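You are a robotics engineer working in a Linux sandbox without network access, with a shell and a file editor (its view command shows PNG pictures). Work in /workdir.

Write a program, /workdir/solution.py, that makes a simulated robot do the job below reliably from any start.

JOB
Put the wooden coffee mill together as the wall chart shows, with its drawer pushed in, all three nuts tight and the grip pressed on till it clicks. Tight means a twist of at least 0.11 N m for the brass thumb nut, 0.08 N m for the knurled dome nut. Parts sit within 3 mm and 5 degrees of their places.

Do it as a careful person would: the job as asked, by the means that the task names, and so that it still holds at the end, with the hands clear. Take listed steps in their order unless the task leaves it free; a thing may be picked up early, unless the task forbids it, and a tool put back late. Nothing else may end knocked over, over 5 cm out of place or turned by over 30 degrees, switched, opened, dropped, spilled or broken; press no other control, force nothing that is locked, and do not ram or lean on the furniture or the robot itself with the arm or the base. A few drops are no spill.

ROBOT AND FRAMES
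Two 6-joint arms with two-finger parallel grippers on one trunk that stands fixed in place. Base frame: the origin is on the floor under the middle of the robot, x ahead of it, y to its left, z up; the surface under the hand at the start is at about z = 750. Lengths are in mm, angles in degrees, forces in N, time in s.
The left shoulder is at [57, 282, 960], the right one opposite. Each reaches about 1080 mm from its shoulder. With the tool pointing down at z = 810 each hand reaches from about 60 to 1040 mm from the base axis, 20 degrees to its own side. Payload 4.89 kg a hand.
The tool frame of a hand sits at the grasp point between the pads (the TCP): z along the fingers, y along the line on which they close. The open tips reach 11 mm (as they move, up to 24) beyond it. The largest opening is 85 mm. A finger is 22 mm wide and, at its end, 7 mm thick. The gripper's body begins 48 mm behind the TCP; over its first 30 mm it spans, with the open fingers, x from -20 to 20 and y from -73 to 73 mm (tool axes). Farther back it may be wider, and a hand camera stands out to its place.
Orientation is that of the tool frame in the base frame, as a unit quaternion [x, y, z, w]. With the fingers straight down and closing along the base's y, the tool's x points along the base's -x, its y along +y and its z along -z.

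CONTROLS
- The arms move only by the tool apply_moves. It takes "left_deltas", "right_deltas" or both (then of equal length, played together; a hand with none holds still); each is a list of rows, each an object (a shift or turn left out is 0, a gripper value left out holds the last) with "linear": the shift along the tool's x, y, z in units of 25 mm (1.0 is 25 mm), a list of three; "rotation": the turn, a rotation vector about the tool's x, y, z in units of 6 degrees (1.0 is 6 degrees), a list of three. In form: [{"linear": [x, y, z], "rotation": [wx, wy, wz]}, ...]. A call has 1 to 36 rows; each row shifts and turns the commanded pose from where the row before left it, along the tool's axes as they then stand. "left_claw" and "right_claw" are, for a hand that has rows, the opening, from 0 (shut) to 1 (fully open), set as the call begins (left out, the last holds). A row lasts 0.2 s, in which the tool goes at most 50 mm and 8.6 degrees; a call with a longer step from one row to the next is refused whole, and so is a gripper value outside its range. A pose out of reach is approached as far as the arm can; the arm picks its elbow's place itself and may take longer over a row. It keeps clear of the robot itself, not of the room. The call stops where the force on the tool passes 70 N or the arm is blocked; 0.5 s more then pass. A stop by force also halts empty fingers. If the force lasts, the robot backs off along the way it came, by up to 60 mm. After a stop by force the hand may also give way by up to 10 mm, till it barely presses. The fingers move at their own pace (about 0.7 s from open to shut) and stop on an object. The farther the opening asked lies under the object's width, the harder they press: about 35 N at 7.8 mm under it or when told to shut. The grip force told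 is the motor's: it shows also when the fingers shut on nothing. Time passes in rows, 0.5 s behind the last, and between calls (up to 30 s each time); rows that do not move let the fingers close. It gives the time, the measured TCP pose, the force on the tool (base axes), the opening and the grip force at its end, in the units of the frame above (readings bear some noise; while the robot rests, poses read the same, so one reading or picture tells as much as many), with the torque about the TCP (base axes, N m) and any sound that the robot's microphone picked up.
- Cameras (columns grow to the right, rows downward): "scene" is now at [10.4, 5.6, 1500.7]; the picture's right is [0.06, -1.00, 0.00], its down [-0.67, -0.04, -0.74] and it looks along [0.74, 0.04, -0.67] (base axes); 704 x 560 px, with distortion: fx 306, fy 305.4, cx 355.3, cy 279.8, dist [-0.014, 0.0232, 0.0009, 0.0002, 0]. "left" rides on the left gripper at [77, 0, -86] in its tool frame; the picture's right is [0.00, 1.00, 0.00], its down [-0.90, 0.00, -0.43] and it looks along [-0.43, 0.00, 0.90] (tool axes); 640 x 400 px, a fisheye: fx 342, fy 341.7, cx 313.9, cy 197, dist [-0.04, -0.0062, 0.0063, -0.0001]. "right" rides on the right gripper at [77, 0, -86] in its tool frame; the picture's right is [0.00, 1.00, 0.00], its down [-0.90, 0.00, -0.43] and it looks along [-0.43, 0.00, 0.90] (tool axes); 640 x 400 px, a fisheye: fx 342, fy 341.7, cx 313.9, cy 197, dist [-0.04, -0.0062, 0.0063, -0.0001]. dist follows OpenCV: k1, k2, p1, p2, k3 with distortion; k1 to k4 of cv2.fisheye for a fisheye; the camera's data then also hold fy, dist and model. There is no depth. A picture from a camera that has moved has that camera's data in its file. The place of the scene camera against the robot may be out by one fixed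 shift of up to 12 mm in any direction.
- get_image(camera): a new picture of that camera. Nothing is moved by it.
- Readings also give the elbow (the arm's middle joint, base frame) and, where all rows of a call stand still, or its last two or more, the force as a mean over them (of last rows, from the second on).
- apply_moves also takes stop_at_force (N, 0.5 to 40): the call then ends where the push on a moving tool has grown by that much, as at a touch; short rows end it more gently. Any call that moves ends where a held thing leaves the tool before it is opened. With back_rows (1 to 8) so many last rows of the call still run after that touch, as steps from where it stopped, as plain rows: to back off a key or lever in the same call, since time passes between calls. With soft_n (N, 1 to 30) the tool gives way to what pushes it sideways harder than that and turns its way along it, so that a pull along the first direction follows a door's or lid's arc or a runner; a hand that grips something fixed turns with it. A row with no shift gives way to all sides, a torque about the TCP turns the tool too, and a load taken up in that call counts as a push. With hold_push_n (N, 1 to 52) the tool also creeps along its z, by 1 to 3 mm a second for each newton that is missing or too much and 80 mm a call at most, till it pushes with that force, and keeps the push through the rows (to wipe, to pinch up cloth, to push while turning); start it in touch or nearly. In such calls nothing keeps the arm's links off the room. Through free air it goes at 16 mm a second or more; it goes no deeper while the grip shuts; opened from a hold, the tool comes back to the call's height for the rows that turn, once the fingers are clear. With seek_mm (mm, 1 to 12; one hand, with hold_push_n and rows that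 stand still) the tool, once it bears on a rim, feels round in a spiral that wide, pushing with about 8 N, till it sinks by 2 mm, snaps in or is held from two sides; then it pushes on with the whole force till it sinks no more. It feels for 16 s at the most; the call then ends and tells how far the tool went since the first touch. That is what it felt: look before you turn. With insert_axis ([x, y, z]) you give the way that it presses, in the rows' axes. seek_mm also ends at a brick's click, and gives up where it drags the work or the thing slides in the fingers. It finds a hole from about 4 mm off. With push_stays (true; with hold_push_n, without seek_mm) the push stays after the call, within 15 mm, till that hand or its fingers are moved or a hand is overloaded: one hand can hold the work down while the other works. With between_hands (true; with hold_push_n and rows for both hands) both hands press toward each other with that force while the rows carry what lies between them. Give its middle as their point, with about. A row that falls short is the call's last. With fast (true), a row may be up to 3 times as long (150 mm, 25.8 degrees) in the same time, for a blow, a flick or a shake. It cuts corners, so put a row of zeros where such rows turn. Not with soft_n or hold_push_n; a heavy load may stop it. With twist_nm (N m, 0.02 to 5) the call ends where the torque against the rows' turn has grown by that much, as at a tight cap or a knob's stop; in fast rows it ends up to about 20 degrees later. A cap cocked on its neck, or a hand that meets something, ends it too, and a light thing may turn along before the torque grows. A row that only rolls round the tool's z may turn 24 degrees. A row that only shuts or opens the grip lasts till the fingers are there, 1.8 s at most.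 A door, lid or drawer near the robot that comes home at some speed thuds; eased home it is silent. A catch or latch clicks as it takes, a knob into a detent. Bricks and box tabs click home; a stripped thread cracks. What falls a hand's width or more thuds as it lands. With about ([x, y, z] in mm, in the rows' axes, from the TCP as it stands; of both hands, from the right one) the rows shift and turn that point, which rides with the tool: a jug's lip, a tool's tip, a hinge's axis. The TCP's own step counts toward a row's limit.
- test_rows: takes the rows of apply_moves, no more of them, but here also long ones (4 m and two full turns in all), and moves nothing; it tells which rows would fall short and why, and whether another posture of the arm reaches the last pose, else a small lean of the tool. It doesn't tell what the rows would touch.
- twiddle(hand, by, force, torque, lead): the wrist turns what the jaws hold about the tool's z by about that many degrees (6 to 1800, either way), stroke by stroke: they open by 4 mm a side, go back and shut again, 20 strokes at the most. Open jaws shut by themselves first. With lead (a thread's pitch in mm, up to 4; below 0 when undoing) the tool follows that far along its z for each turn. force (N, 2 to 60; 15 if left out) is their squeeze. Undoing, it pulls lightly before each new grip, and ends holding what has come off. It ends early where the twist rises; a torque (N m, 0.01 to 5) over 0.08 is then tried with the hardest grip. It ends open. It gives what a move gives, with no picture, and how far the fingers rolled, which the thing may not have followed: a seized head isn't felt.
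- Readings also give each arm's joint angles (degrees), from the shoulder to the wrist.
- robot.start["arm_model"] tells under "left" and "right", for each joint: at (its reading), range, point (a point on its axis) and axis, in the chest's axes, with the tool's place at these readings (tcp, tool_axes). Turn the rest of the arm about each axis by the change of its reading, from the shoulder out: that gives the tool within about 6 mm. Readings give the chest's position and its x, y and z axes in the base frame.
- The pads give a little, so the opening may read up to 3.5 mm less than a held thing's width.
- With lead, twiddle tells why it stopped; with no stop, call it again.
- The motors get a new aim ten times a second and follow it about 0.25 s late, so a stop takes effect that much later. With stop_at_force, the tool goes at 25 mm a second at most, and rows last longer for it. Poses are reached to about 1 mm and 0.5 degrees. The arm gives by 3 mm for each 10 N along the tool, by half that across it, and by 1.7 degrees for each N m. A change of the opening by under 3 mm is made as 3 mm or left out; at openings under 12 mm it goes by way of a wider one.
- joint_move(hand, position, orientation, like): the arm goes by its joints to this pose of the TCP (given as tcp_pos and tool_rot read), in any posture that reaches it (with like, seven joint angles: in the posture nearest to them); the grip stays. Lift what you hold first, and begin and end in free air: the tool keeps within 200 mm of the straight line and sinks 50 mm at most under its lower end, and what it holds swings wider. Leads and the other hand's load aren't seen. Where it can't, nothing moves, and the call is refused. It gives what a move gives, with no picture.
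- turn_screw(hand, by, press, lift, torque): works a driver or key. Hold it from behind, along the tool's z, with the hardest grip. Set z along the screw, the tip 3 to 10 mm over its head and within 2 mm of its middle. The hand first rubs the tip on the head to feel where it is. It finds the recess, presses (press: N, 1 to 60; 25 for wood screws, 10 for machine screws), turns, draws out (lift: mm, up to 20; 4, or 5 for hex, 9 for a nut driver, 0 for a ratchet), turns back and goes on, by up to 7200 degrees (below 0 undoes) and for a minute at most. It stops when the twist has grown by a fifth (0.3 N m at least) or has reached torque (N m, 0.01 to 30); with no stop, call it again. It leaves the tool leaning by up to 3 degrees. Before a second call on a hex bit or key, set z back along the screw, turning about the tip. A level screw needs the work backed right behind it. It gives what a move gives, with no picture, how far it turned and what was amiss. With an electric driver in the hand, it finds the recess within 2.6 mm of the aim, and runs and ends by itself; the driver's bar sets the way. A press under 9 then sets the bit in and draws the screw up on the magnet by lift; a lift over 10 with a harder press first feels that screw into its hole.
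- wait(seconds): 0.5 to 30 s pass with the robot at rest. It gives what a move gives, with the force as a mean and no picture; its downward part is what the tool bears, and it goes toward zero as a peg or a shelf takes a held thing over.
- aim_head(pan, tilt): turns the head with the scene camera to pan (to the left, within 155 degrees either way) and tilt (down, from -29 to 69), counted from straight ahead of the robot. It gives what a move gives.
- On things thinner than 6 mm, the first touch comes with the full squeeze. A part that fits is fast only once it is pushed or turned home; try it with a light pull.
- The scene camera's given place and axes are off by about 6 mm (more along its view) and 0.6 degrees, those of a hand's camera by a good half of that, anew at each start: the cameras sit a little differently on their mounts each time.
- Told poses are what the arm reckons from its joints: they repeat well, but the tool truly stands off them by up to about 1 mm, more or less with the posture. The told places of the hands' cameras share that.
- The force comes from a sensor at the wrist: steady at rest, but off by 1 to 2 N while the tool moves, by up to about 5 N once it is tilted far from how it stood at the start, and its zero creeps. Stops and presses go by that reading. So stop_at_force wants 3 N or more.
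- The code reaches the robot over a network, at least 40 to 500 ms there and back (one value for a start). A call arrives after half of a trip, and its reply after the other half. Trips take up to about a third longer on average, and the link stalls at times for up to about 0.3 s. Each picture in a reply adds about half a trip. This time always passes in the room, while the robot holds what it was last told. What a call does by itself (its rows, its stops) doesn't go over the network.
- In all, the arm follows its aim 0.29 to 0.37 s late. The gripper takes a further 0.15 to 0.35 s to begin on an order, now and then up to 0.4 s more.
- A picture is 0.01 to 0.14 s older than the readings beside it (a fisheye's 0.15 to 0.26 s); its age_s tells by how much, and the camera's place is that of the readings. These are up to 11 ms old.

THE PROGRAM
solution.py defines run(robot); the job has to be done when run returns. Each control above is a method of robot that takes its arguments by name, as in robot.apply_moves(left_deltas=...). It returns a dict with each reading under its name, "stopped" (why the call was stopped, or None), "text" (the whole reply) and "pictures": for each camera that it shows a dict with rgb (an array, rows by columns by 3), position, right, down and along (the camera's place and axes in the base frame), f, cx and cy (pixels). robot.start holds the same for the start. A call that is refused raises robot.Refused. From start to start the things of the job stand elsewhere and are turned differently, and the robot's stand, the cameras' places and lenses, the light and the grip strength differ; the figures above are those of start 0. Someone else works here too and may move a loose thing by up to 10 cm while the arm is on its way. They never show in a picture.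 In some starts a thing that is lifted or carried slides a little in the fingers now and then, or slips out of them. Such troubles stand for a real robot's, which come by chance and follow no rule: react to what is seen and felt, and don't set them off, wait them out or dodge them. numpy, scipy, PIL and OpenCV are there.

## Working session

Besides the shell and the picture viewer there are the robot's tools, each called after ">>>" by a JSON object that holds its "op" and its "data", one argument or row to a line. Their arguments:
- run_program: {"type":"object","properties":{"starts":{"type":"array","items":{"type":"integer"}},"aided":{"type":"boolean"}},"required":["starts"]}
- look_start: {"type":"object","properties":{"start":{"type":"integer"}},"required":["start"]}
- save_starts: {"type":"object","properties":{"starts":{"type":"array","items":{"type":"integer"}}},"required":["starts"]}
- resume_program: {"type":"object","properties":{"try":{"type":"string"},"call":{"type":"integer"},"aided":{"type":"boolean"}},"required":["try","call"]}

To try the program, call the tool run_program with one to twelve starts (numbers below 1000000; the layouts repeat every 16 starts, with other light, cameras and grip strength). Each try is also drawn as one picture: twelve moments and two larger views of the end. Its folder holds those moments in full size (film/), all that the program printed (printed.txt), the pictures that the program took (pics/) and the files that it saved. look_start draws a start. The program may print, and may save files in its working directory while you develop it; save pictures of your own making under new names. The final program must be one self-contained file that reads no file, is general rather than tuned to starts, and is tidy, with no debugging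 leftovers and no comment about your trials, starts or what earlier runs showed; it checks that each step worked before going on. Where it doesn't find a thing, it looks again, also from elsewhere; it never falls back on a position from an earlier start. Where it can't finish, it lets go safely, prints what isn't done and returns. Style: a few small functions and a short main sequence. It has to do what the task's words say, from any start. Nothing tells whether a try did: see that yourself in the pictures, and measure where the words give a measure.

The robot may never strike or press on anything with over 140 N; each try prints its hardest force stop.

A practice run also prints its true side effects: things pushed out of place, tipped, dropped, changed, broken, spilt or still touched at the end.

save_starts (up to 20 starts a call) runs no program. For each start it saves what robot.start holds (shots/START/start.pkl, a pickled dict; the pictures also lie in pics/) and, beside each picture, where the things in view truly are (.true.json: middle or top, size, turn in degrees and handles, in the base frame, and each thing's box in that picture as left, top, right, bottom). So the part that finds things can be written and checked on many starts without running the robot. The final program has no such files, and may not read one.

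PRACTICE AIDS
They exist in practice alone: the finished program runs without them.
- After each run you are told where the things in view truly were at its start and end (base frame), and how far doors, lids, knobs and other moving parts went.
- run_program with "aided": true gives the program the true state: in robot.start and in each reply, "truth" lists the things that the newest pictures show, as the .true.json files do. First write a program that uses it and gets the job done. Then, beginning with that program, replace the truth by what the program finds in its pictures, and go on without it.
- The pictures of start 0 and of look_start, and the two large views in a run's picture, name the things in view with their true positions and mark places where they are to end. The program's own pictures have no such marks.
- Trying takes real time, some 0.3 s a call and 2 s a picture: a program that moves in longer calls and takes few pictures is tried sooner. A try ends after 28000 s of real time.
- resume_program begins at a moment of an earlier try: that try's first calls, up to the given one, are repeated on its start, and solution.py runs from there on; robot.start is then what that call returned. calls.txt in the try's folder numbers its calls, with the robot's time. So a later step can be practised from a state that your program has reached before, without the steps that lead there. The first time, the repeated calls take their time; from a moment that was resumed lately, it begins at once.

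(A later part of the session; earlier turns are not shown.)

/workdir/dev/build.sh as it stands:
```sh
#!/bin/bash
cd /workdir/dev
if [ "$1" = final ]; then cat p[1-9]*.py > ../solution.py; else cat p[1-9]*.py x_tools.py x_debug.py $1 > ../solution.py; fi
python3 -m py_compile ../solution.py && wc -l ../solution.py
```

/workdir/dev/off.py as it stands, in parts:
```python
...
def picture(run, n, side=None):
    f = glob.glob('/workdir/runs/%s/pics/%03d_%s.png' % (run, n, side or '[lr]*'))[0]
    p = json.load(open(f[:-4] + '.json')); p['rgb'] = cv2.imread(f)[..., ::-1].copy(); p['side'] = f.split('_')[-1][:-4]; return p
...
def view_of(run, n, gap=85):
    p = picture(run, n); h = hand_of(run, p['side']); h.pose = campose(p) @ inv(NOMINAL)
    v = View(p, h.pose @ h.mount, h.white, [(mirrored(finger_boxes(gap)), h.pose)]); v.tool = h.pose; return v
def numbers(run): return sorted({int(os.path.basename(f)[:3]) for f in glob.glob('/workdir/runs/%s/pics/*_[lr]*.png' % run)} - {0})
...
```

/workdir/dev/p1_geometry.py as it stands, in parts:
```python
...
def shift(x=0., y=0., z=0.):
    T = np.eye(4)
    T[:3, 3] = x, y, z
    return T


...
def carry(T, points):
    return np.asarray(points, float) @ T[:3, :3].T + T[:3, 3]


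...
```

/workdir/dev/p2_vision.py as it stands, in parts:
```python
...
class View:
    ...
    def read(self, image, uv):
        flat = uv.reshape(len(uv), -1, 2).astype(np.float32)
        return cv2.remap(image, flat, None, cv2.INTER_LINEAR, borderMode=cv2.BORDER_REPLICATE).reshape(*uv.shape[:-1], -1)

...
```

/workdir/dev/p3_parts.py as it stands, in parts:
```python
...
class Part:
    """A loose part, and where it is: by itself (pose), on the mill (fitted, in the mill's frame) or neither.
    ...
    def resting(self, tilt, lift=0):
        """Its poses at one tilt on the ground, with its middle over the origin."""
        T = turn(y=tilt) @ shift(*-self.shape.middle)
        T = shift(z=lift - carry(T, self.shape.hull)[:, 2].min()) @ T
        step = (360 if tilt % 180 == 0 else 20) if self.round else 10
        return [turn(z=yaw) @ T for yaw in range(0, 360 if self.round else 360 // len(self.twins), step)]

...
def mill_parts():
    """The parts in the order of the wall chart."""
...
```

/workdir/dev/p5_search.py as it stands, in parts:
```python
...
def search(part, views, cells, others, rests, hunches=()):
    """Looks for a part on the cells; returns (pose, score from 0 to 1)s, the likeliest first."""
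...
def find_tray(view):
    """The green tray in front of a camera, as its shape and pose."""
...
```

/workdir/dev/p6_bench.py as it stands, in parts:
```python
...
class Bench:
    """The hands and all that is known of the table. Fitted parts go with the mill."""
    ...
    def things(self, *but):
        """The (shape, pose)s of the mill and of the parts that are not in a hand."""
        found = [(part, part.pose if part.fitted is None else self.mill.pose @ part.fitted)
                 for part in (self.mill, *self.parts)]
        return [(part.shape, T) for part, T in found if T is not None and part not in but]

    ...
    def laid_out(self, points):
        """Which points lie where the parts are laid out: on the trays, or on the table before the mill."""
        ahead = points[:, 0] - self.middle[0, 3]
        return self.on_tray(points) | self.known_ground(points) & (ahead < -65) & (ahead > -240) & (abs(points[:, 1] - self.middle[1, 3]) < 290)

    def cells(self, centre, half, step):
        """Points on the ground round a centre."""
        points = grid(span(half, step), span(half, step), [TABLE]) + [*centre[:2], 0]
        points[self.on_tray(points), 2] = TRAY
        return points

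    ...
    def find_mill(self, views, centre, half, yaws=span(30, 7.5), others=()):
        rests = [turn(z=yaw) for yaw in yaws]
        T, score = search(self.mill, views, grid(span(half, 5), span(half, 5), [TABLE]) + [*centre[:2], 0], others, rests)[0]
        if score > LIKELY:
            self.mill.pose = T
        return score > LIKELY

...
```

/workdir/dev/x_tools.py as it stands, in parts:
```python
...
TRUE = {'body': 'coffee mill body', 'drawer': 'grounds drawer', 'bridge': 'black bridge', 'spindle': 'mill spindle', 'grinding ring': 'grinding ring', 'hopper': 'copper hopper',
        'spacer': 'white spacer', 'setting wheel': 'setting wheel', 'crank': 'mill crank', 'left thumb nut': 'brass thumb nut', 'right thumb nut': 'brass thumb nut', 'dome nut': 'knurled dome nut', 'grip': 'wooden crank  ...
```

View /tmp/a.png

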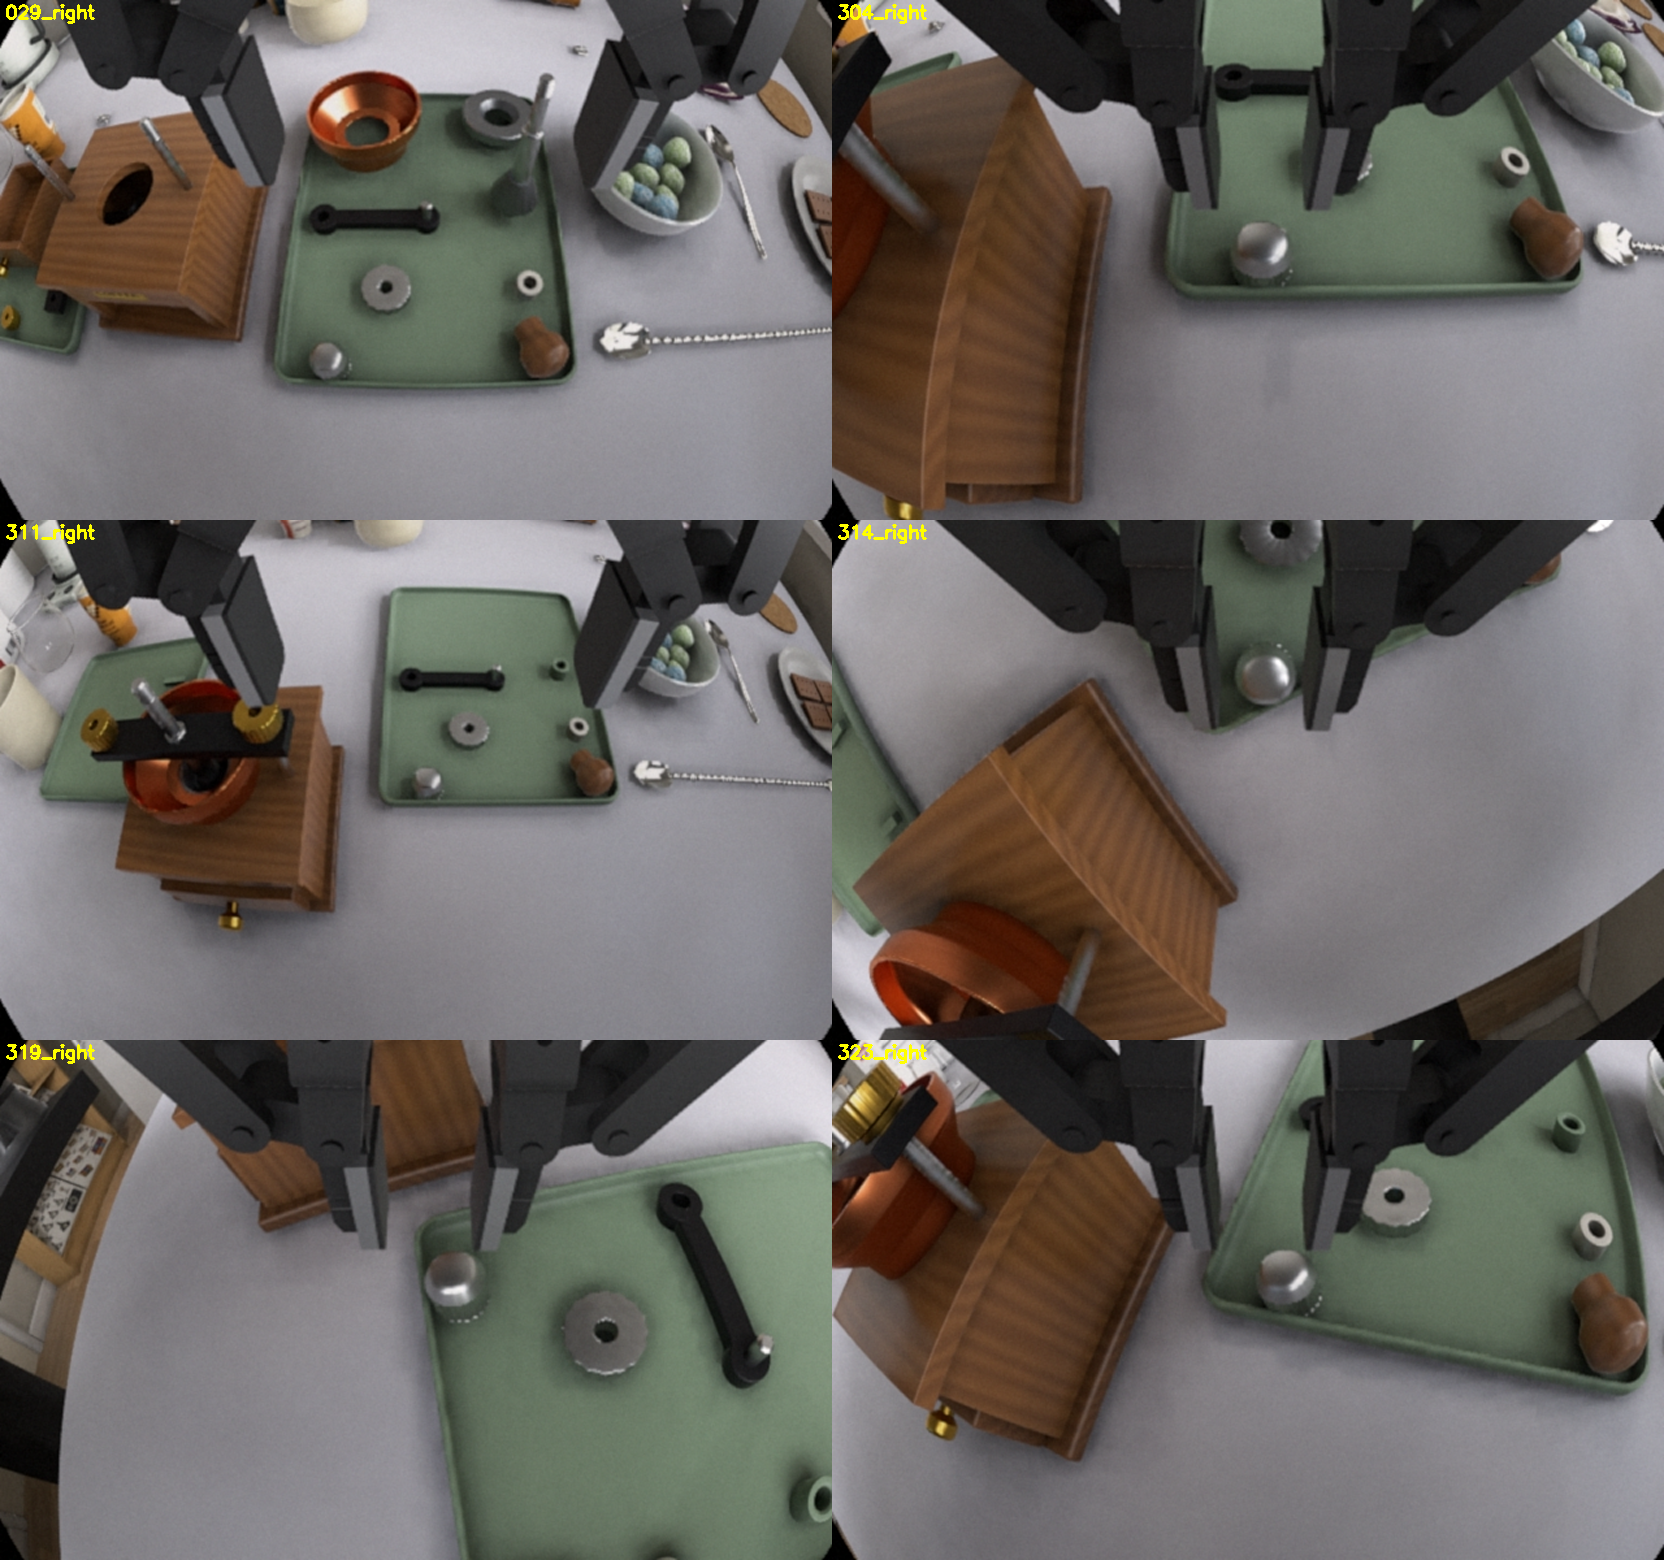

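View /tmp/b.png

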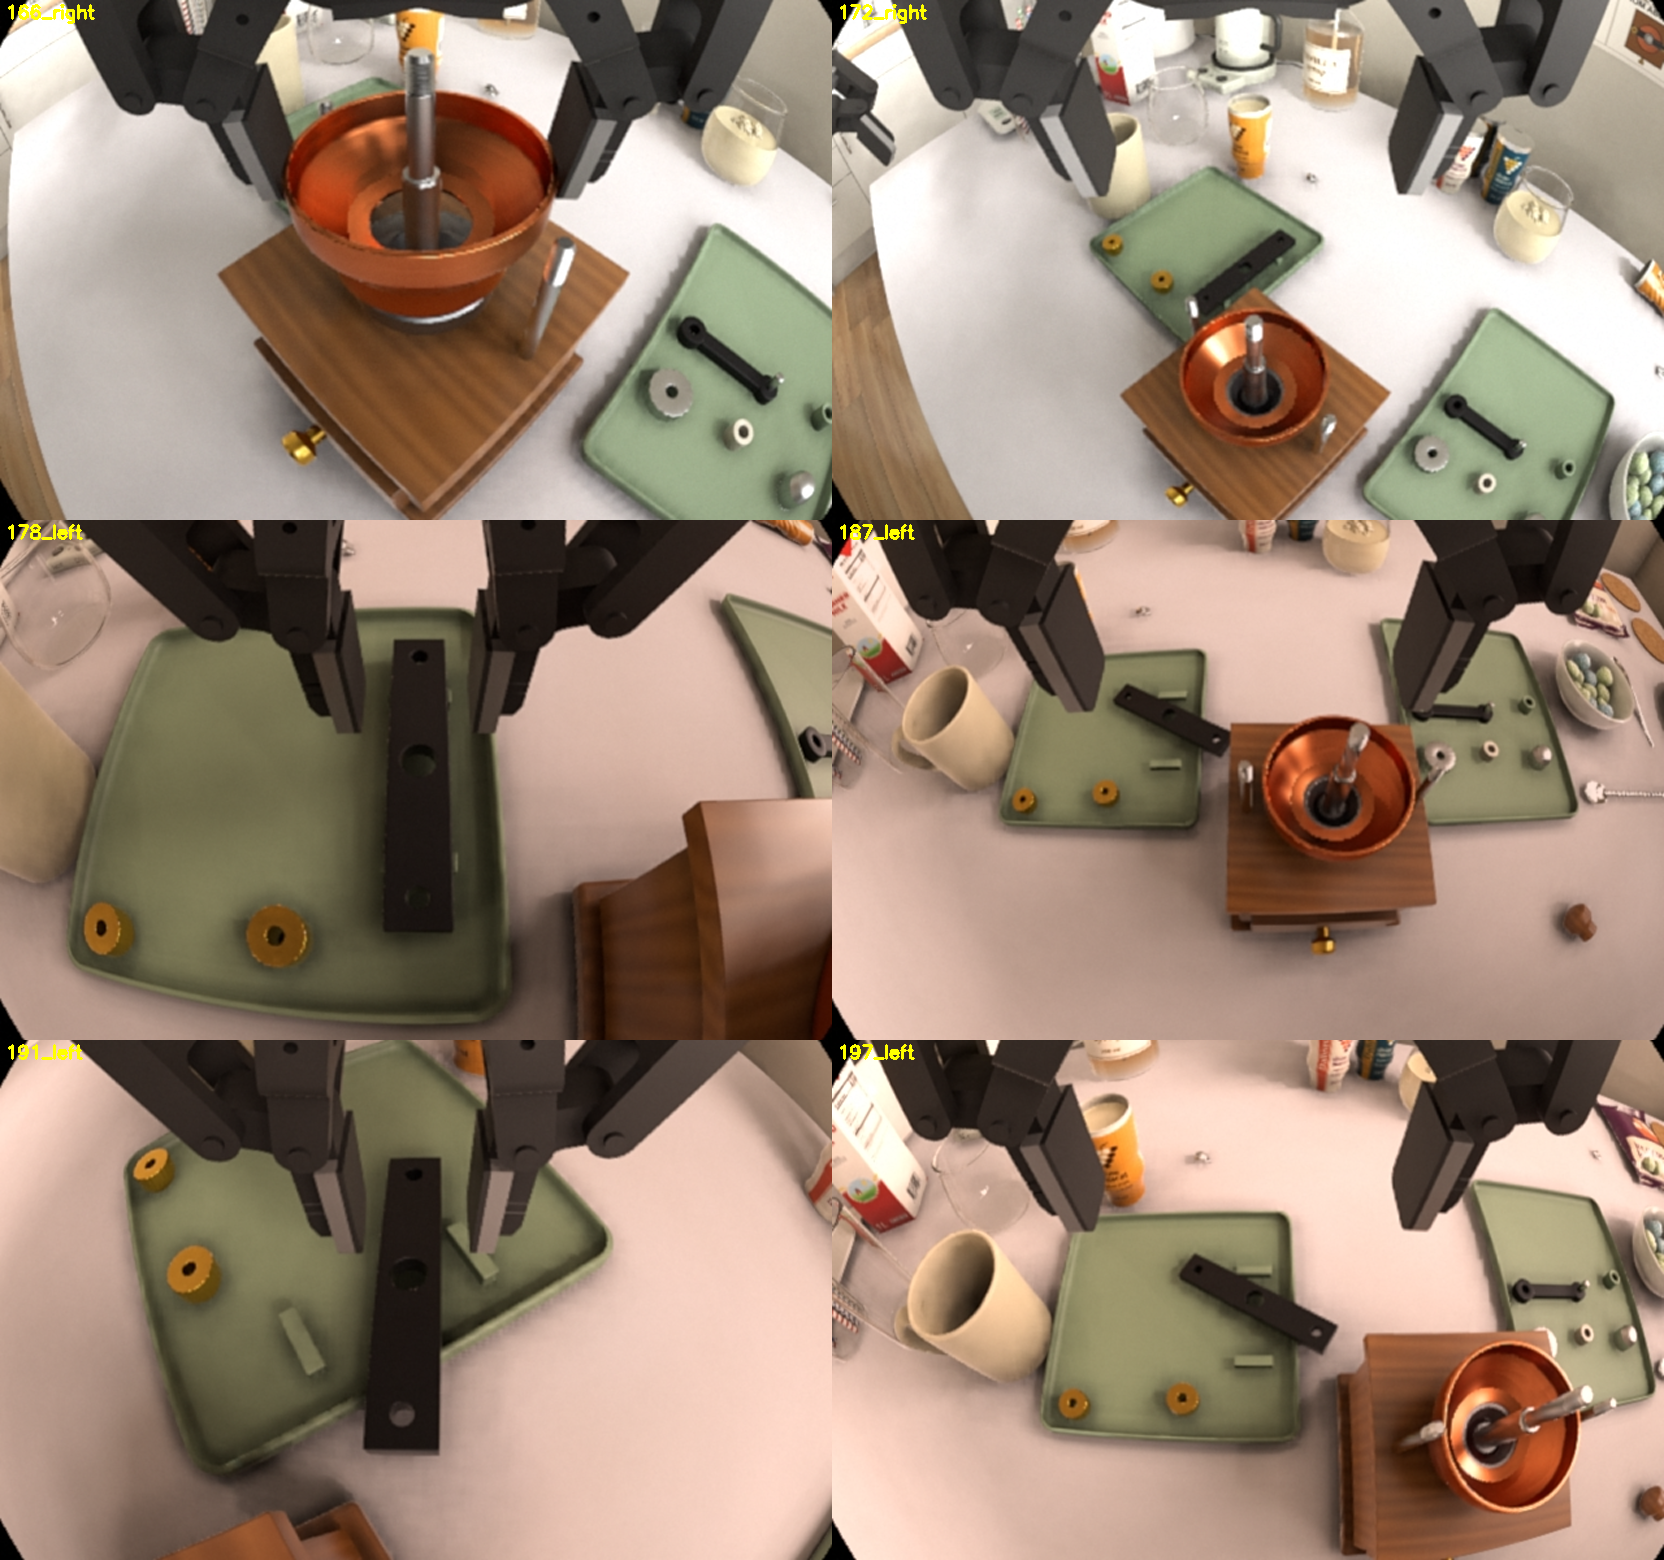

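```bash
cd /workdir/runs; for f in $(grep -l "slipped out" */log.txt); do echo "== $f"; grep -B2 -A4 "slipped out" $f | grep -E "plan|MISHAP|find" | cut -c1-170; done 2>&1 | head -120; cat ../dev/off.py
```

```text
== 019_start32/log.txt
#151 t308   plan grinding ring right 9.0 [ 895. -115.  787.] y45 t25 tips [ 0.6  0.6 14.7]
#156 t317 MISHAP the grinding ring slipped out of the fingers | last fit 0.60
#160 t322   find grinding ring True need 0.4 [0.56, 0.28, 0.0] [ 892.1 -107.5  754. ][0. 0. 0.] ERR [2.2 0.5 0.5] (true z754.0 yaw -90.0 tilt 0)
#160 t322   plan grinding ring right 9.1 [ 887. -113.  787.] y45 t25 tips [ 0.6  0.6 14.7]
#163 t331   find grinding ring True need 0.25 [0.52, 0.52, 0.0] [ 891.4 -106.9  754. ][0. 0. 0.] ERR [1.6 1.1 0.5] (true z754.0 yaw -90.0 tilt 0)
#163 t331   plan grinding ring right 8.8 [ 888. -114.  787.] y60 t25 tips [ 0.4  0.7 14.7]
== 019_start35/log.txt
#61 t152   plan drawer left 3.0 [806. 240. 798.] y-0 t15 tips [ 26.8 -40.   20.7]
#65 t162 MISHAP the drawer slipped out of the fingers | last fit 0.60
#69 t167   find drawer True need 0.4 [0.51, 0.35, 0.22, 0.22] [782.3 280.6 754. ][ 0.   0.  -0.6] ERR [-2.9 -0.7  0.2] (true z754.0 yaw -91.0 tilt 0)
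#72 t177   plan drawer left 3.1 [802. 240. 799.] y-1 t15 tips [ 26.4 -40.   21.8]
#76 t184   find drawer True need 0.25 [0.49, 0.48, 0.0] [784.4 280.2 754. ][ 0.   0.  -0.7] ERR [-0.9 -1.2  0.2] (true z754.0 yaw -91.0 tilt 0)
== 023_start64/log.txt
#778 t1716   plan grip right 4.4 [ 565. -120.  779.] y15 t-28 tips [ 4.6 -0.2 15.5]
#784 t1727 MISHAP the grip slipped out of the fingers | last fit 0.67
#784 t1727 MISHAP giving up on the grip | last fit 0.67
== 023_start65/log.txt
#193 t432   plan left thumb nut left 2.1 [653. 206. 779.] y-45 t0 tips [-0.  -0.   5.1]
#198 t444 MISHAP the left thumb nut slipped out of the fingers | last fit 0.55
#202 t450   find left thumb nut True need 0.4 [0.57, 0.47, 0.46, 0.45] [654.9 203.9 750. ][0. 0. 0.] ERR [-0.  -1.1  0. ] (true z750.0 yaw -140.0 tilt 0)
#202 t450   plan left thumb nut left 2.2 [655. 204. 779.] y-45 t0 tips [ 0.  -0.   5.1]
#205 t455   find left thumb nut True need 0.25 [0.65, 0.57, 0.44, 0.0] [654.3 204.5 750. ][0. 0. 0.] ERR [-0.6 -0.5  0. ] (true z750.0 yaw -140.0 tilt 0)
#205 t455   plan left thumb nut left 2.1 [654. 205. 779.] y-45 t0 tips [ 0.  -0.   5.1]
== 023_start70/log.txt
#63 t131   plan drawer left 3.1 [806.  92. 799.] y-1 t15 tips [ 26.4 -40.   21.8]
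#69 t143 MISHAP the drawer slipped out of the fingers | last fit 0.66
#73 t148   find drawer True need 0.4 [0.48, 0.48, 0.35, 0.35] [542.2 -23.4 750. ][ 0.   0.  80.3] ERR [-0.3 -1.1  0.2] (true z750.0 yaw -10.0 tilt 0)
#76 t155   plan drawer left 3.6 [506.   4. 793.] y80 t15 tips [27.1 40.  19.5]
#80 t162   find drawer True need 0.25 [0.59, 0.51, 0.51, 0.0] [542.7 -21.7 750. ][ 0.   0.  80.4] ERR [0.1 0.6 0.2] (true z750.0 yaw -10.0 tilt 0)
#80 t162   plan drawer left 3.4 [507.   5. 793.] y80 t15 tips [27.1 40.  19.5]
#85 t173 MISHAP the drawer slipped out of the fingers | last fit 0.03
#89 t178   find drawer True need 0.4 [0.48, 0.48, 0.43, 0.42] [540.9 -21.3 750. ][ 0.   0.  78.8] ERR [-0.7 -0.2  0.2] (true z750.0 yaw -11.0 tilt 0)
#92 t185   plan drawer left 3.6 [506.   7. 794.] y79 t15 tips [26.8 40.  20.7]
#96 t192   find drawer True need 0.25 [0.59, 0.52, 0.52, 0.0] [541.2 -20.  750. ][ 0.   0.  78.4] ERR [-0.2  1.1  0.2] (true z750.0 yaw -11.0 tilt 0)
== 023_start73/log.txt
#349 t897   plan setting wheel right 3.7 [715.   4. 780.] y90 t0 tips [0.  0.  2.4]
#354 t905 MISHAP the setting wheel slipped out of the fingers | last fit 0.79
#358 t910   find setting wheel True need 0.4 [0.73, 0.0] [713.2   3.6 754. ][0. 0. 0.] ERR [-0.7 -0.4  0.4] (true z754.0 yaw -91.0 tilt 0)
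#358 t910   plan setting wheel right 3.8 [713.   4. 780.] y75 t0 tips [0.  0.  2.4]
#362 t917   find setting wheel True need 0.25 [0.8, 0.69, 0.0] [713.1   3.8 754. ][0. 0. 0.] ERR [-0.8 -0.2  0.4] (true z754.0 yaw -91.0 tilt 0)
#362 t917   plan setting wheel right 3.7 [713.   4. 780.] y90 t0 tips [0.  0.  2.4]
== 025_start83/log.txt
#432 t1208   plan grip right 11.9 [ 614. -158.  779.] y39 t-28 tips [ 3.8 -0.  19.9]
#436 t1216 MISHAP the grip slipped out of the fingers | last fit 0.51
#440 t1221   find grip True need 0.4 [0.48, 0.46, 0.45, 0.33] [ 582.8 -182.2  763.7][-31.5  87.5  30.6] ERR [-1.5 -0.7  0.2] (true z749.0 yaw 130.0 tilt 90)
#444 t1227   plan grip right 11.9 [ 607. -162.  779.] y40 t-32 tips [ 4.8  0.  19.3]
#447 t1234   find grip True need 0.25 [0.51, 0.46, 0.4, 0.4] [ 584.2 -182.1  762.2][-30.3  85.   30.9] ERR [-0.  -0.6 -0.5] (true z749.0 yaw 130.0 tilt 90)
== 025_start91/log.txt
#195 t358 MISHAP the left thumb nut slipped out of the fingers | last fit 0.69
#434 t1187   plan grip right 7.5 [ 489. -229.  777.] y39 t45 tips [ 2.3  0.  19.8]
#440 t1198 MISHAP the grip slipped out of the fingers | last fit 0.81
#444 t1203   find grip False need 0.4 [0.0] None 
#446 t1204   find grip False need 0.4 [0.0] None 
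#463 t1227   find grip False need 0.25 [0.39, 0.39, 0.38, 0.38] [827.  261.8 758.1][  91.8   22.9 -122.9] ERR [707.3 929.  749.9] (true z-9.0 yaw -73.0 tilt 73)
== 025_start94/log.txt
#62 t159 MISHAP the drawer slipped out of the fingers | last fit 0.55
#66 t165   find drawer True need 0.4 [0.51, 0.35, 0.31, 0.31] [542.3 -31.6 750. ][0.  0.  4.2] ERR [-0.1 -0.2  0.2] (true z750.0 yaw -86.0 tilt 0)
#71 t176   plan drawer right 3.0 [566. -70. 794.] y4 t15 tips [ 26.8 -40.   20.7]
#75 t183   find drawer True need 0.25 [0.49, 0.44, 0.43, 0.26] [542.6 -31.4 750. ][0.  0.  4.2] ERR [0.3 0.  0.2] (true z750.0 yaw -86.0 tilt 0)
#177 t399   plan bridge left 6.9 [794.  86. 788.] y-0 t0 tips [-0.  -0.   3.2]
#182 t409 MISHAP the bridge slipped out of the fingers | last fit 0.60
#186 t414   find bridge True need 0.4 [0.66, 0.66, 0.66, 0.66] [797.2  85.6 754. ][ 0.   0.  -0.5] ERR [ 3.2 -0.4 -7. ] (true z761.0 yaw 0.0 tilt 0)
#186 t414   plan bridge left 9.0 [797.  86. 780.] y-1 t0 tips [0. 0. 2.]
#189 t420   find bridge True need 0.25 [0.63, 0.55, 0.55, 0.53] [800.7  86.2 754. ][ 0.   0.  -0.7] ERR [ 6.7  0.2 -7. ] (true z761.0 yaw 0.0 tilt 0)
#189 t420   plan bridge left 9.0 [801.  86. 780.] y-1 t0 tips [0. 0. 2.]
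#384 t1093   plan crank right 4.9 [ 814. -164.  780.] y-90 t0 tips [24.  -0.   2.1]
#388 t1103 MISHAP the crank slipped out of the fingers | last fit 0.76
#392 t1110   find crank True need 0.4 [0.65, 0.55, 0.54, 0.0] [ 813.7 -138.   754. ][  0.   0. -88.] ERR [ 0.9 -0.4  0. ] (true z754.0 yaw -88.0 tilt 0)
#392 t1110   plan crank right 5.2 [ 815. -162.  780.] y-88 t0 tips [24.  -0.   2.1]
#395 t1117   find crank True need 0.25 [0.48, 0.0] [ 812.3 -138.6  754. ][  0.   0. -88.] ERR [-0.5 -1.   0. ] (true z754.0 yaw -88.0 tilt 0)
#395 t1117   plan crank right 4.9 [ 813. -163.  780.] y-88 t0 tips [24.   0.   2.1]
== 026_start101/log.txt
#368 t1063   plan grip right 7.8 [ 646. -233.  779.] y1 t31 tips [ 3.8 -0.  19.8]
#373 t1073 MISHAP the grip slipped out of the fingers | last fit 0.67
#377 t1077   find grip False need 0.4 [0.0] None 
#379 t1079   find grip False need 0.4 [0.0] None 
#394 t1097   find grip True need 0.25 [0.58, 0.58, 0.58, 0.57] [ 475.2 -373.9  763. ][-34.1  85.7  33.8] ERR [ 0.2 -0.5 -0.2] (true z746.0 yaw -45.0 tilt 90)
"""Offline helpers: rebuild views of a run."""
import glob, json, sys, time, re
for f in sorted(glob.glob('/workdir/dev/p[1-9]*.py')) + ['/workdir/dev/x_tools.py']: exec(compile(open(f).read(), f, 'exec'))
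_s = pickle.load(open('/workdir/shots/0/start.pkl', 'rb'))
def campose(p):
    T = shift(*p['position']); T[:3, :3] = Rotation.from_matrix(np.column_stack([p[k] for k in ('right', 'down', 'along')])).as_matrix(); return T
_T = shift(*_s['left_tcp_pos']); _T[:3, :3] = Rotation.from_quat(_s['left_tool_rot']).as_matrix()
NOMINAL = inv(_T) @ campose(_s['pictures']['left'])
def picture(run, n, side=None):
    f = glob.glob('/workdir/runs/%s/pics/%03d_%s.png' % (run, n, side or '[lr]*'))[0]
    p = json.load(open(f[:-4] + '.json')); p['rgb'] = cv2.imread(f)[..., ::-1].copy(); p['side'] = f.split('_')[-1][:-4]; return p
HANDS = {}
def hand_of(run, side):
    if (run, side) not in HANDS:
        h = Hand.__new__(Hand); p = picture(run, 0, side); h.pose = campose(p) @ inv(NOMINAL); h.calibrate(p); h.side, h.outward, h.load = side, 1 if side == 'left' else -1, None; HANDS[run, side] = h
    return HANDS[run, side]
def view_of(run, n, gap=85):
    p = picture(run, n); h = hand_of(run, p['side']); h.pose = campose(p) @ inv(NOMINAL)
    v = View(p, h.pose @ h.mount, h.white, [(mirrored(finger_boxes(gap)), h.pose)]); v.tool = h.pose; return v
def numbers(run): return sorted({int(os.path.basename(f)[:3]) for f in glob.glob('/workdir/runs/%s/pics/*_[lr]*.png' % run)} - {0})
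def pic(run, call):
    """The picture number of a get_image call."""
    calls = [int(l.split()[0]) for l in open('/workdir/runs/%s/calls.txt' % run) if 'get_image' in l]
    return numbers(run)[calls.index(call)]
```

```bash
cd /workdir/dev; cat x_resume.py x_tools.py; cat mock.py
```

```text
# ---- resume from a pickled step: build.sh x_resume.py after setting RESUME in /workdir/dev/resume.txt ("run call")
import glob, json
RUN, N = open('/workdir/dev/resume.txt').read().split()[:2]
STATE = pickle.load(open('/workdir/runs/%s/s%03d.pkl' % (RUN, int(N)), 'rb'))
def _campose(p):
    T = shift(*p['position']); T[:3, :3] = Rotation.from_matrix(np.column_stack([p[k] for k in ('right', 'down', 'along')])).as_matrix(); return T
def _hand_init(s, robot, side):
    s.__dict__.update(STATE['hands'][side == 'right']); s.robot, s.load, s.reply = robot, None, robot.start
    s.__dict__.setdefault('home', shift(560, 250 * s.outward, 1080) @ DOWN); s.note(robot.start)
Hand.__init__ = _hand_init
def survey(bench):
    SPY[0].n = int(N); bench.mill.pose, bench.middle = STATE['mill'], STATE['middle']
    for p, (pose, fitted, seat) in zip(bench.parts, STATE['parts']): p.pose, p.fitted, p.seat = pose, fitted, seat
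    for (x, y, z), T in STATE['trays']:
        rims = [Box([s * (x - 3.5), -y, 0], [s * x, y, RIM - TABLE]) for s in (-1, 1)] + [Box([-x, s * (y - 3.5), 0], [x, s * y, RIM - TABLE]) for s in (-1, 1)]
        bench.trays.append((Shape(Box([-x, -y, 0], [x, y, TRAY - TABLE]), *rims), T))
    for side, k, pose in STATE['views']:
        f = sorted(glob.glob('/workdir/runs/%s/pics/*_[lr]*.png' % STATE['run']))[k]; p = json.load(open(f[:-4] + '.json')); p['rgb'] = cv2.imread(f)[..., ::-1].copy()
        h = bench.hands[side == 'right']; bench.first_views.append(View(p, pose, h.white, [(mirrored(finger_boxes(85)), pose @ inv(h.mount))]))
    COUNT[0] = 0
_persist = persist
def persist(bench, step, part):
    if COUNT[0] < STATE['count']: COUNT[0] += 1
    else: _persist(bench, step, part)

# ---- development only
import pickle, os, time
np.set_printoptions(precision=1, suppress=True, linewidth=170)
class Spy:
    def __init__(s, robot, base=0):
        s.robot, s.start, s.n, s.last, s.t, s.truth = robot, robot.start, base, robot.start, 0, []
        s.Refused = robot.Refused
    def __getattr__(s, name):
        def call(**k):
            r = getattr(s.robot, name)(**k); s.n += 1; s.last = r; s.t = r.get('t', s.t)
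            if name == 'get_image': s.truth = r.get('truth', []); s.pic = s.n
            elif extra(r['text']):
                side = k.get('hand') or ('left' if 'left_deltas' in k else 'right')
                log('   ', name, {a: b for a, b in k.items() if 'deltas' not in a and a != 'insert_axis'}, np.array(r[side + '_tcp_pos']), 'F', np.array(r[side + '_force']), '|', extra(r['text']))
            return r
        return call
def extra(text):
    return ' / '.join(l for l in text.split('\n') if l.strip() and not l.startswith(('left_', 'right_', 'chest', 'head pan', 't:', 'left joints', 'right joints', 'stops so far'))).replace('the force on the tool changed by as much as was asked; the commanded pose now lies on the row\'s line, as far along as the tool got', 'touch').replace('; the commanded pose is now the measured one', '')[:400]
SPY = [None]
LOG = []
def log(*a):
    LOG.append(('#%d t%.0f ' % (SPY[0].n, SPY[0].t) if SPY[0] else '') + ' '.join(map(str, a)))
    with open('log.txt', 'a') as f: f.write(LOG[-1] + '\n')
def P(T): return 'None' if T is None else '%s%s' % (T[:3, 3].round(1), rotvec(T).round(1))
def H(T): return '%s y%.0f t%.0f' % (T[:3, 3].round(), wrap(heading(T[:3, 1]) - 90), np.degrees(np.arctan2(-T[2, 0], -T[2, 2])))
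def overlay(v, items, name, scale=2):
    im = cv2.resize((255 * np.clip(v.colour[..., ::-1] * .8, 0, 1) ** .65).astype(np.uint8), None, fx=scale, fy=scale, interpolation=cv2.INTER_CUBIC)
    for k, (s, T) in enumerate(items):
        for q in v.outline(s, T, [(a, b) for a, b in items if b is not T])[1]:
            cv2.circle(im, tuple(((q + .5) * scale - .5).round().astype(int)), 1, [(255, 0, 255), (255, 255, 0), (0, 255, 0)][min(k, 2)], -1)
    cv2.imwrite(name + '.jpg', im)
TRUE = {'body': 'coffee mill body', 'drawer': 'grounds drawer', 'bridge': 'black bridge', 'spindle': 'mill spindle', 'grinding ring': 'grinding ring', 'hopper': 'copper hopper',
        'spacer': 'white spacer', 'setting wheel': 'setting wheel', 'crank': 'mill crank', 'left thumb nut': 'brass thumb nut', 'right thumb nut': 'brass thumb nut', 'dome nut': 'knurled dome nut', 'grip': 'wooden crank grip'}
import glob, json, sys, time, types
for f in sorted(glob.glob('/workdir/dev/p[1-9]*.py')) + ['/workdir/dev/x_tools.py']: exec(compile(open(f).read(), f, 'exec'))
def true_things(s):
    T = {}
    for c in ('scene', 'left', 'right'):
        for t in json.load(open(f'/workdir/shots/{s % 16}/pics/000_{c}.true.json'))['things']: T[(t['name'], tuple(t['centre']))] = t
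    return list(T.values())
def true_pose(t, s):
    n, c = t['name'], t['centre']
    if n == 'wooden crank grip' and t['tilt'] > 20: return shift(*c) @ turn(z=t['yaw']) @ turn(y=t['tilt']) @ shift(z=-16.5)
    return shift(c[0], c[1], t['foot_top_z'][0]) @ turn(z=t['yaw'] + (90 if n in ('coffee mill body', 'grounds drawer') else 0)) @ shift(-s.middle[0], -s.middle[1], 0)
def survey_views(s):
    d = pickle.load(open(glob.glob('/workdir/runs/01[78]_start%d/survey.pkl' % (s % 16 + 16))[0], 'rb'))
    return [View(q['picture'], q['pose'] @ q['mount'], q['white'], [(mirrored(finger_boxes(q['gap'])), q['pose'])]) for q in d]
class Robot:
    Refused = KeyError
    def __init__(s, n):
        s.start = pickle.load(open(f'/workdir/shots/{n % 16}/start.pkl', 'rb')); s.r = dict(s.start); s.r['text'] = ''; s.t = 0
    def apply_moves(s, **k):
        side = 'left' if 'left_deltas' in k else 'right'; h = getattr(B, side); T = h.aim
        for row in k[side + '_deltas']:
            T = T @ shift(*np.array(row.get('linear', [0, 0, 0])) * 25) @ turn(*np.array(row['rotation']) * 6); s.t += .2
            if h.stretch(T) > 1: print('      !! stretch', h.stretch(T), H(T))
        s.t += .8
        s.r[side + '_tcp_pos'], s.r[side + '_tool_rot'] = T[:3, 3], Rotation.from_matrix(T[:3, :3]).as_quat()
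        if side + '_claw' in k: s.r[side + '_finger_gap'] = k[side + '_claw'] * 85 or s.width
        s.r['text'] = 'heard: snap' if 'hold_push_n' in k else ''
        return dict(s.r)
    def twiddle(s, **k): return dict(s.r, text='torque asked')
def wrapf(name, before=None, after=None):
    f = globals()[name]
    def g(*a, **k):
        before and before(*a, **k); r = f(*a, **k); after and after(r, *a, **k); return r
    globals()[name] = g
Hand.look = lambda s: None
Bench.check_mill = lambda *a: True
on_seat = lambda b, h, p: setattr(p, 'fitted', p.seat) or True
check_nut = lambda *a: None
touch_top = lambda *a: 0
find_thread = lambda *a: True
Bench.find = lambda *a, **k: True
check_load = lambda *a: True
best_shift = lambda shape, T, *a: (T, 1 - abs(heading(T[:3, 0]) + 90) / 1000)
fit = lambda shape, T, *a, **k: (B.mill.pose @ B.parts[0].seat if shape is DRAWER else T, 1)
def survey(bench):
    global B; B = bench; V = survey_views(S); TT = true_things(S); bench.first_views = V[2:]; bench.trays = [find_tray(V[3]), find_tray(V[5])]
    for p in [bench.mill] + bench.parts:
        t = [t for t in TT if t['name'] == TRUE[p.name]][0]; TT.remove(t); p.pose = true_pose(t, p.shape)
    bench.middle = shift(*bench.mill.pose[:3, 3]); print('START', S, 'mill', bench.mill.pose[:2, 3], '->', workplace(bench)[:2, 3])
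seen = set()
def planned(r, bench, hand, part, targets):
    R.width = part.width; key = (part.name, tuple(part.pose[:2, 3].round()))
    if key not in seen and (r[1] > 9 or VERBOSE):
        print('   %-16s' % part.name, hand.side, 'cost %.1f' % r[1], r[0] is not None and H(r[0]), 'tips', r[0] is not None and carry(inv(part.pose) @ r[0], [0, 0, fingertip(part.width)]), 'rel', (part.pose - bench.middle)[:2, 3].round())
    seen.add(key)
wrapf('plan_grasp', after=planned)
wrapf('lower', before=lambda hand, goal, force: VERBOSE and print('        put', H(goal)))
wrapf('put_aside', after=lambda r, bench, hand, tilt: print('   aside', tilt, H(hand.aim), (hand.aim - bench.middle)[:2, 3].round()))
wrapf('draw_mill_out', before=lambda *a: setattr(R, 'width', 40))
wrapf('screw_dome_nut_on'); _f = Hand.fingers
def fingers(s, gap):
    if gap == 0 and abs(s.aim[2, 2]) < .3: R.width = 71
    _f(s, gap)
Hand.fingers = fingers
VERBOSE = len(sys.argv) == 2
for S in map(int, sys.argv[1:]):
    R = Robot(S); t0 = time.time(); seen.clear(); run(R); print('   sim %.0f cpu %.0f' % (R.t, time.time() - t0))
```

```bash
cd /workdir/dev; cat > sv.py <<'E'
"""Offline survey on the saved pictures of runs; compares with the truth of the layout."""
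import sys, types
exec(open('/workdir/dev/off.py').read())
def true_things(s):
    T = {}
    for c in ('scene', 'left', 'right'):
        for t in json.load(open(f'/workdir/shots/{s % 16}/pics/000_{c}.true.json'))['things']: T[(t['name'], tuple(t['centre']))] = t
    return list(T.values())
def tour_views(run):
    ns = numbers(run); sides = [picture(run, n)['side'] for n in ns[:10]]
    k = [i for i in range(2, 8) if sides[i:i + 4] == ['left', 'left', 'right', 'right']][0]
    return [view_of(run, n) for n in ns[k:k + 4]]
def bench_of(run):
    s = int(run.split('start')[1]); TT = true_things(s)
    b = Bench.__new__(Bench); b.mill, b.parts = Part('body', BODY, WOOD, twins=[0]), mill_parts(); b.bumps = []
    views = b.first_views = tour_views(run); c = [t for t in TT if t['name'] == TRUE['body']][0]['centre']
    b.middle = shift(c[0], c[1], TABLE); b.trays = [find_tray(views[1]), find_tray(views[3])]; b.find_mill(views, c, 40)
    return b, views, TT
def nearest(TT, part, T):
    c = carry(T, part.shape.middle); t = min(TT, key=lambda t: norm(c - t['centre'])); return t['name'], norm(c - t['centre'])
if __name__ == '__main__':
  for run in sys.argv[1:]:
    b, views, TT = bench_of(run); cells = b.cells(b.middle[:3, 3] - [45, 0, 0], 290, 2.5); cells = cells[b.laid_out(cells)]
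    for part in b.parts:
        if part.name in ('spacer', 'setting wheel', 'dome nut', 'spindle', 'grinding ring'):
            found = search(part, views, cells, b.things(part), part.resting(*part.lies[0]))
            best = {}
            for T, sc in found[:-1]:
                n, d = nearest(TT, part, T); best.setdefault(n if d < 14 else 'x%d' % d, round(sc, 2))
            print(run, '%-14s' % part.name, {k: float(v) for k, v in list(best.items())[:4]})
E
nproc; python3 sv.py 027_start114 027_start115 026_start82
```

```text
2
027_start114 spindle        {'mill spindle': 0.43, 'x61': 0.25, 'x65': 0.24, 'x56': 0.19}
027_start114 grinding ring  {'grinding ring': 0.49, 'x25': 0.16, 'x22': 0.15, 'x49': 0.14}
027_start114 spacer         {'white spacer': 0.5, 'knurled dome nut': 0.48, 'x32': 0.28, 'setting wheel': 0.27}
027_start114 setting wheel  {'setting wheel': 0.73, 'x22': 0.34, 'x26': 0.33, 'x28': 0.2}
027_start114 dome nut       {'knurled dome nut': 0.48, 'setting wheel': 0.41, 'x23': 0.39, 'x22': 0.35}
027_start115 spindle        {'mill spindle': 0.39, 'x99': 0.2, 'x72': 0.18, 'x39': 0.18}
027_start115 grinding ring  {'grinding ring': 0.46, 'x44': 0.17, 'x52': 0.14, 'x49': 0.11}
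027_start115 spacer         {'white spacer': 0.58, 'knurled dome nut': 0.39, 'setting wheel': 0.24, 'x30': 0.18}
027_start115 setting wheel  {'setting wheel': 0.7, 'x20': 0.35, 'x24': 0.33, 'x29': 0.29}
027_start115 dome nut       {'knurled dome nut': 0.49, 'setting wheel': 0.37, 'x20': 0.32, 'x19': 0.32}
026_start82 spindle        {'mill spindle': 0.46, 'x44': 0.23, 'x68': 0.19, 'x56': 0.18}
026_start82 grinding ring  {'grinding ring': 0.55, 'x51': 0.19, 'x22': 0.18, 'x21': 0.16}
026_start82 spacer         {'white spacer': 0.59, 'knurled dome nut': 0.45, 'setting wheel': 0.3, 'x28': 0.26}
026_start82 setting wheel  {'setting wheel': 0.66, 'x22': 0.35, 'x21': 0.35, 'x26': 0.29}
026_start82 dome nut       {'knurled dome nut': 0.53, 'setting wheel': 0.4, 'x23': 0.35, 'white spacer': 0.29}
```

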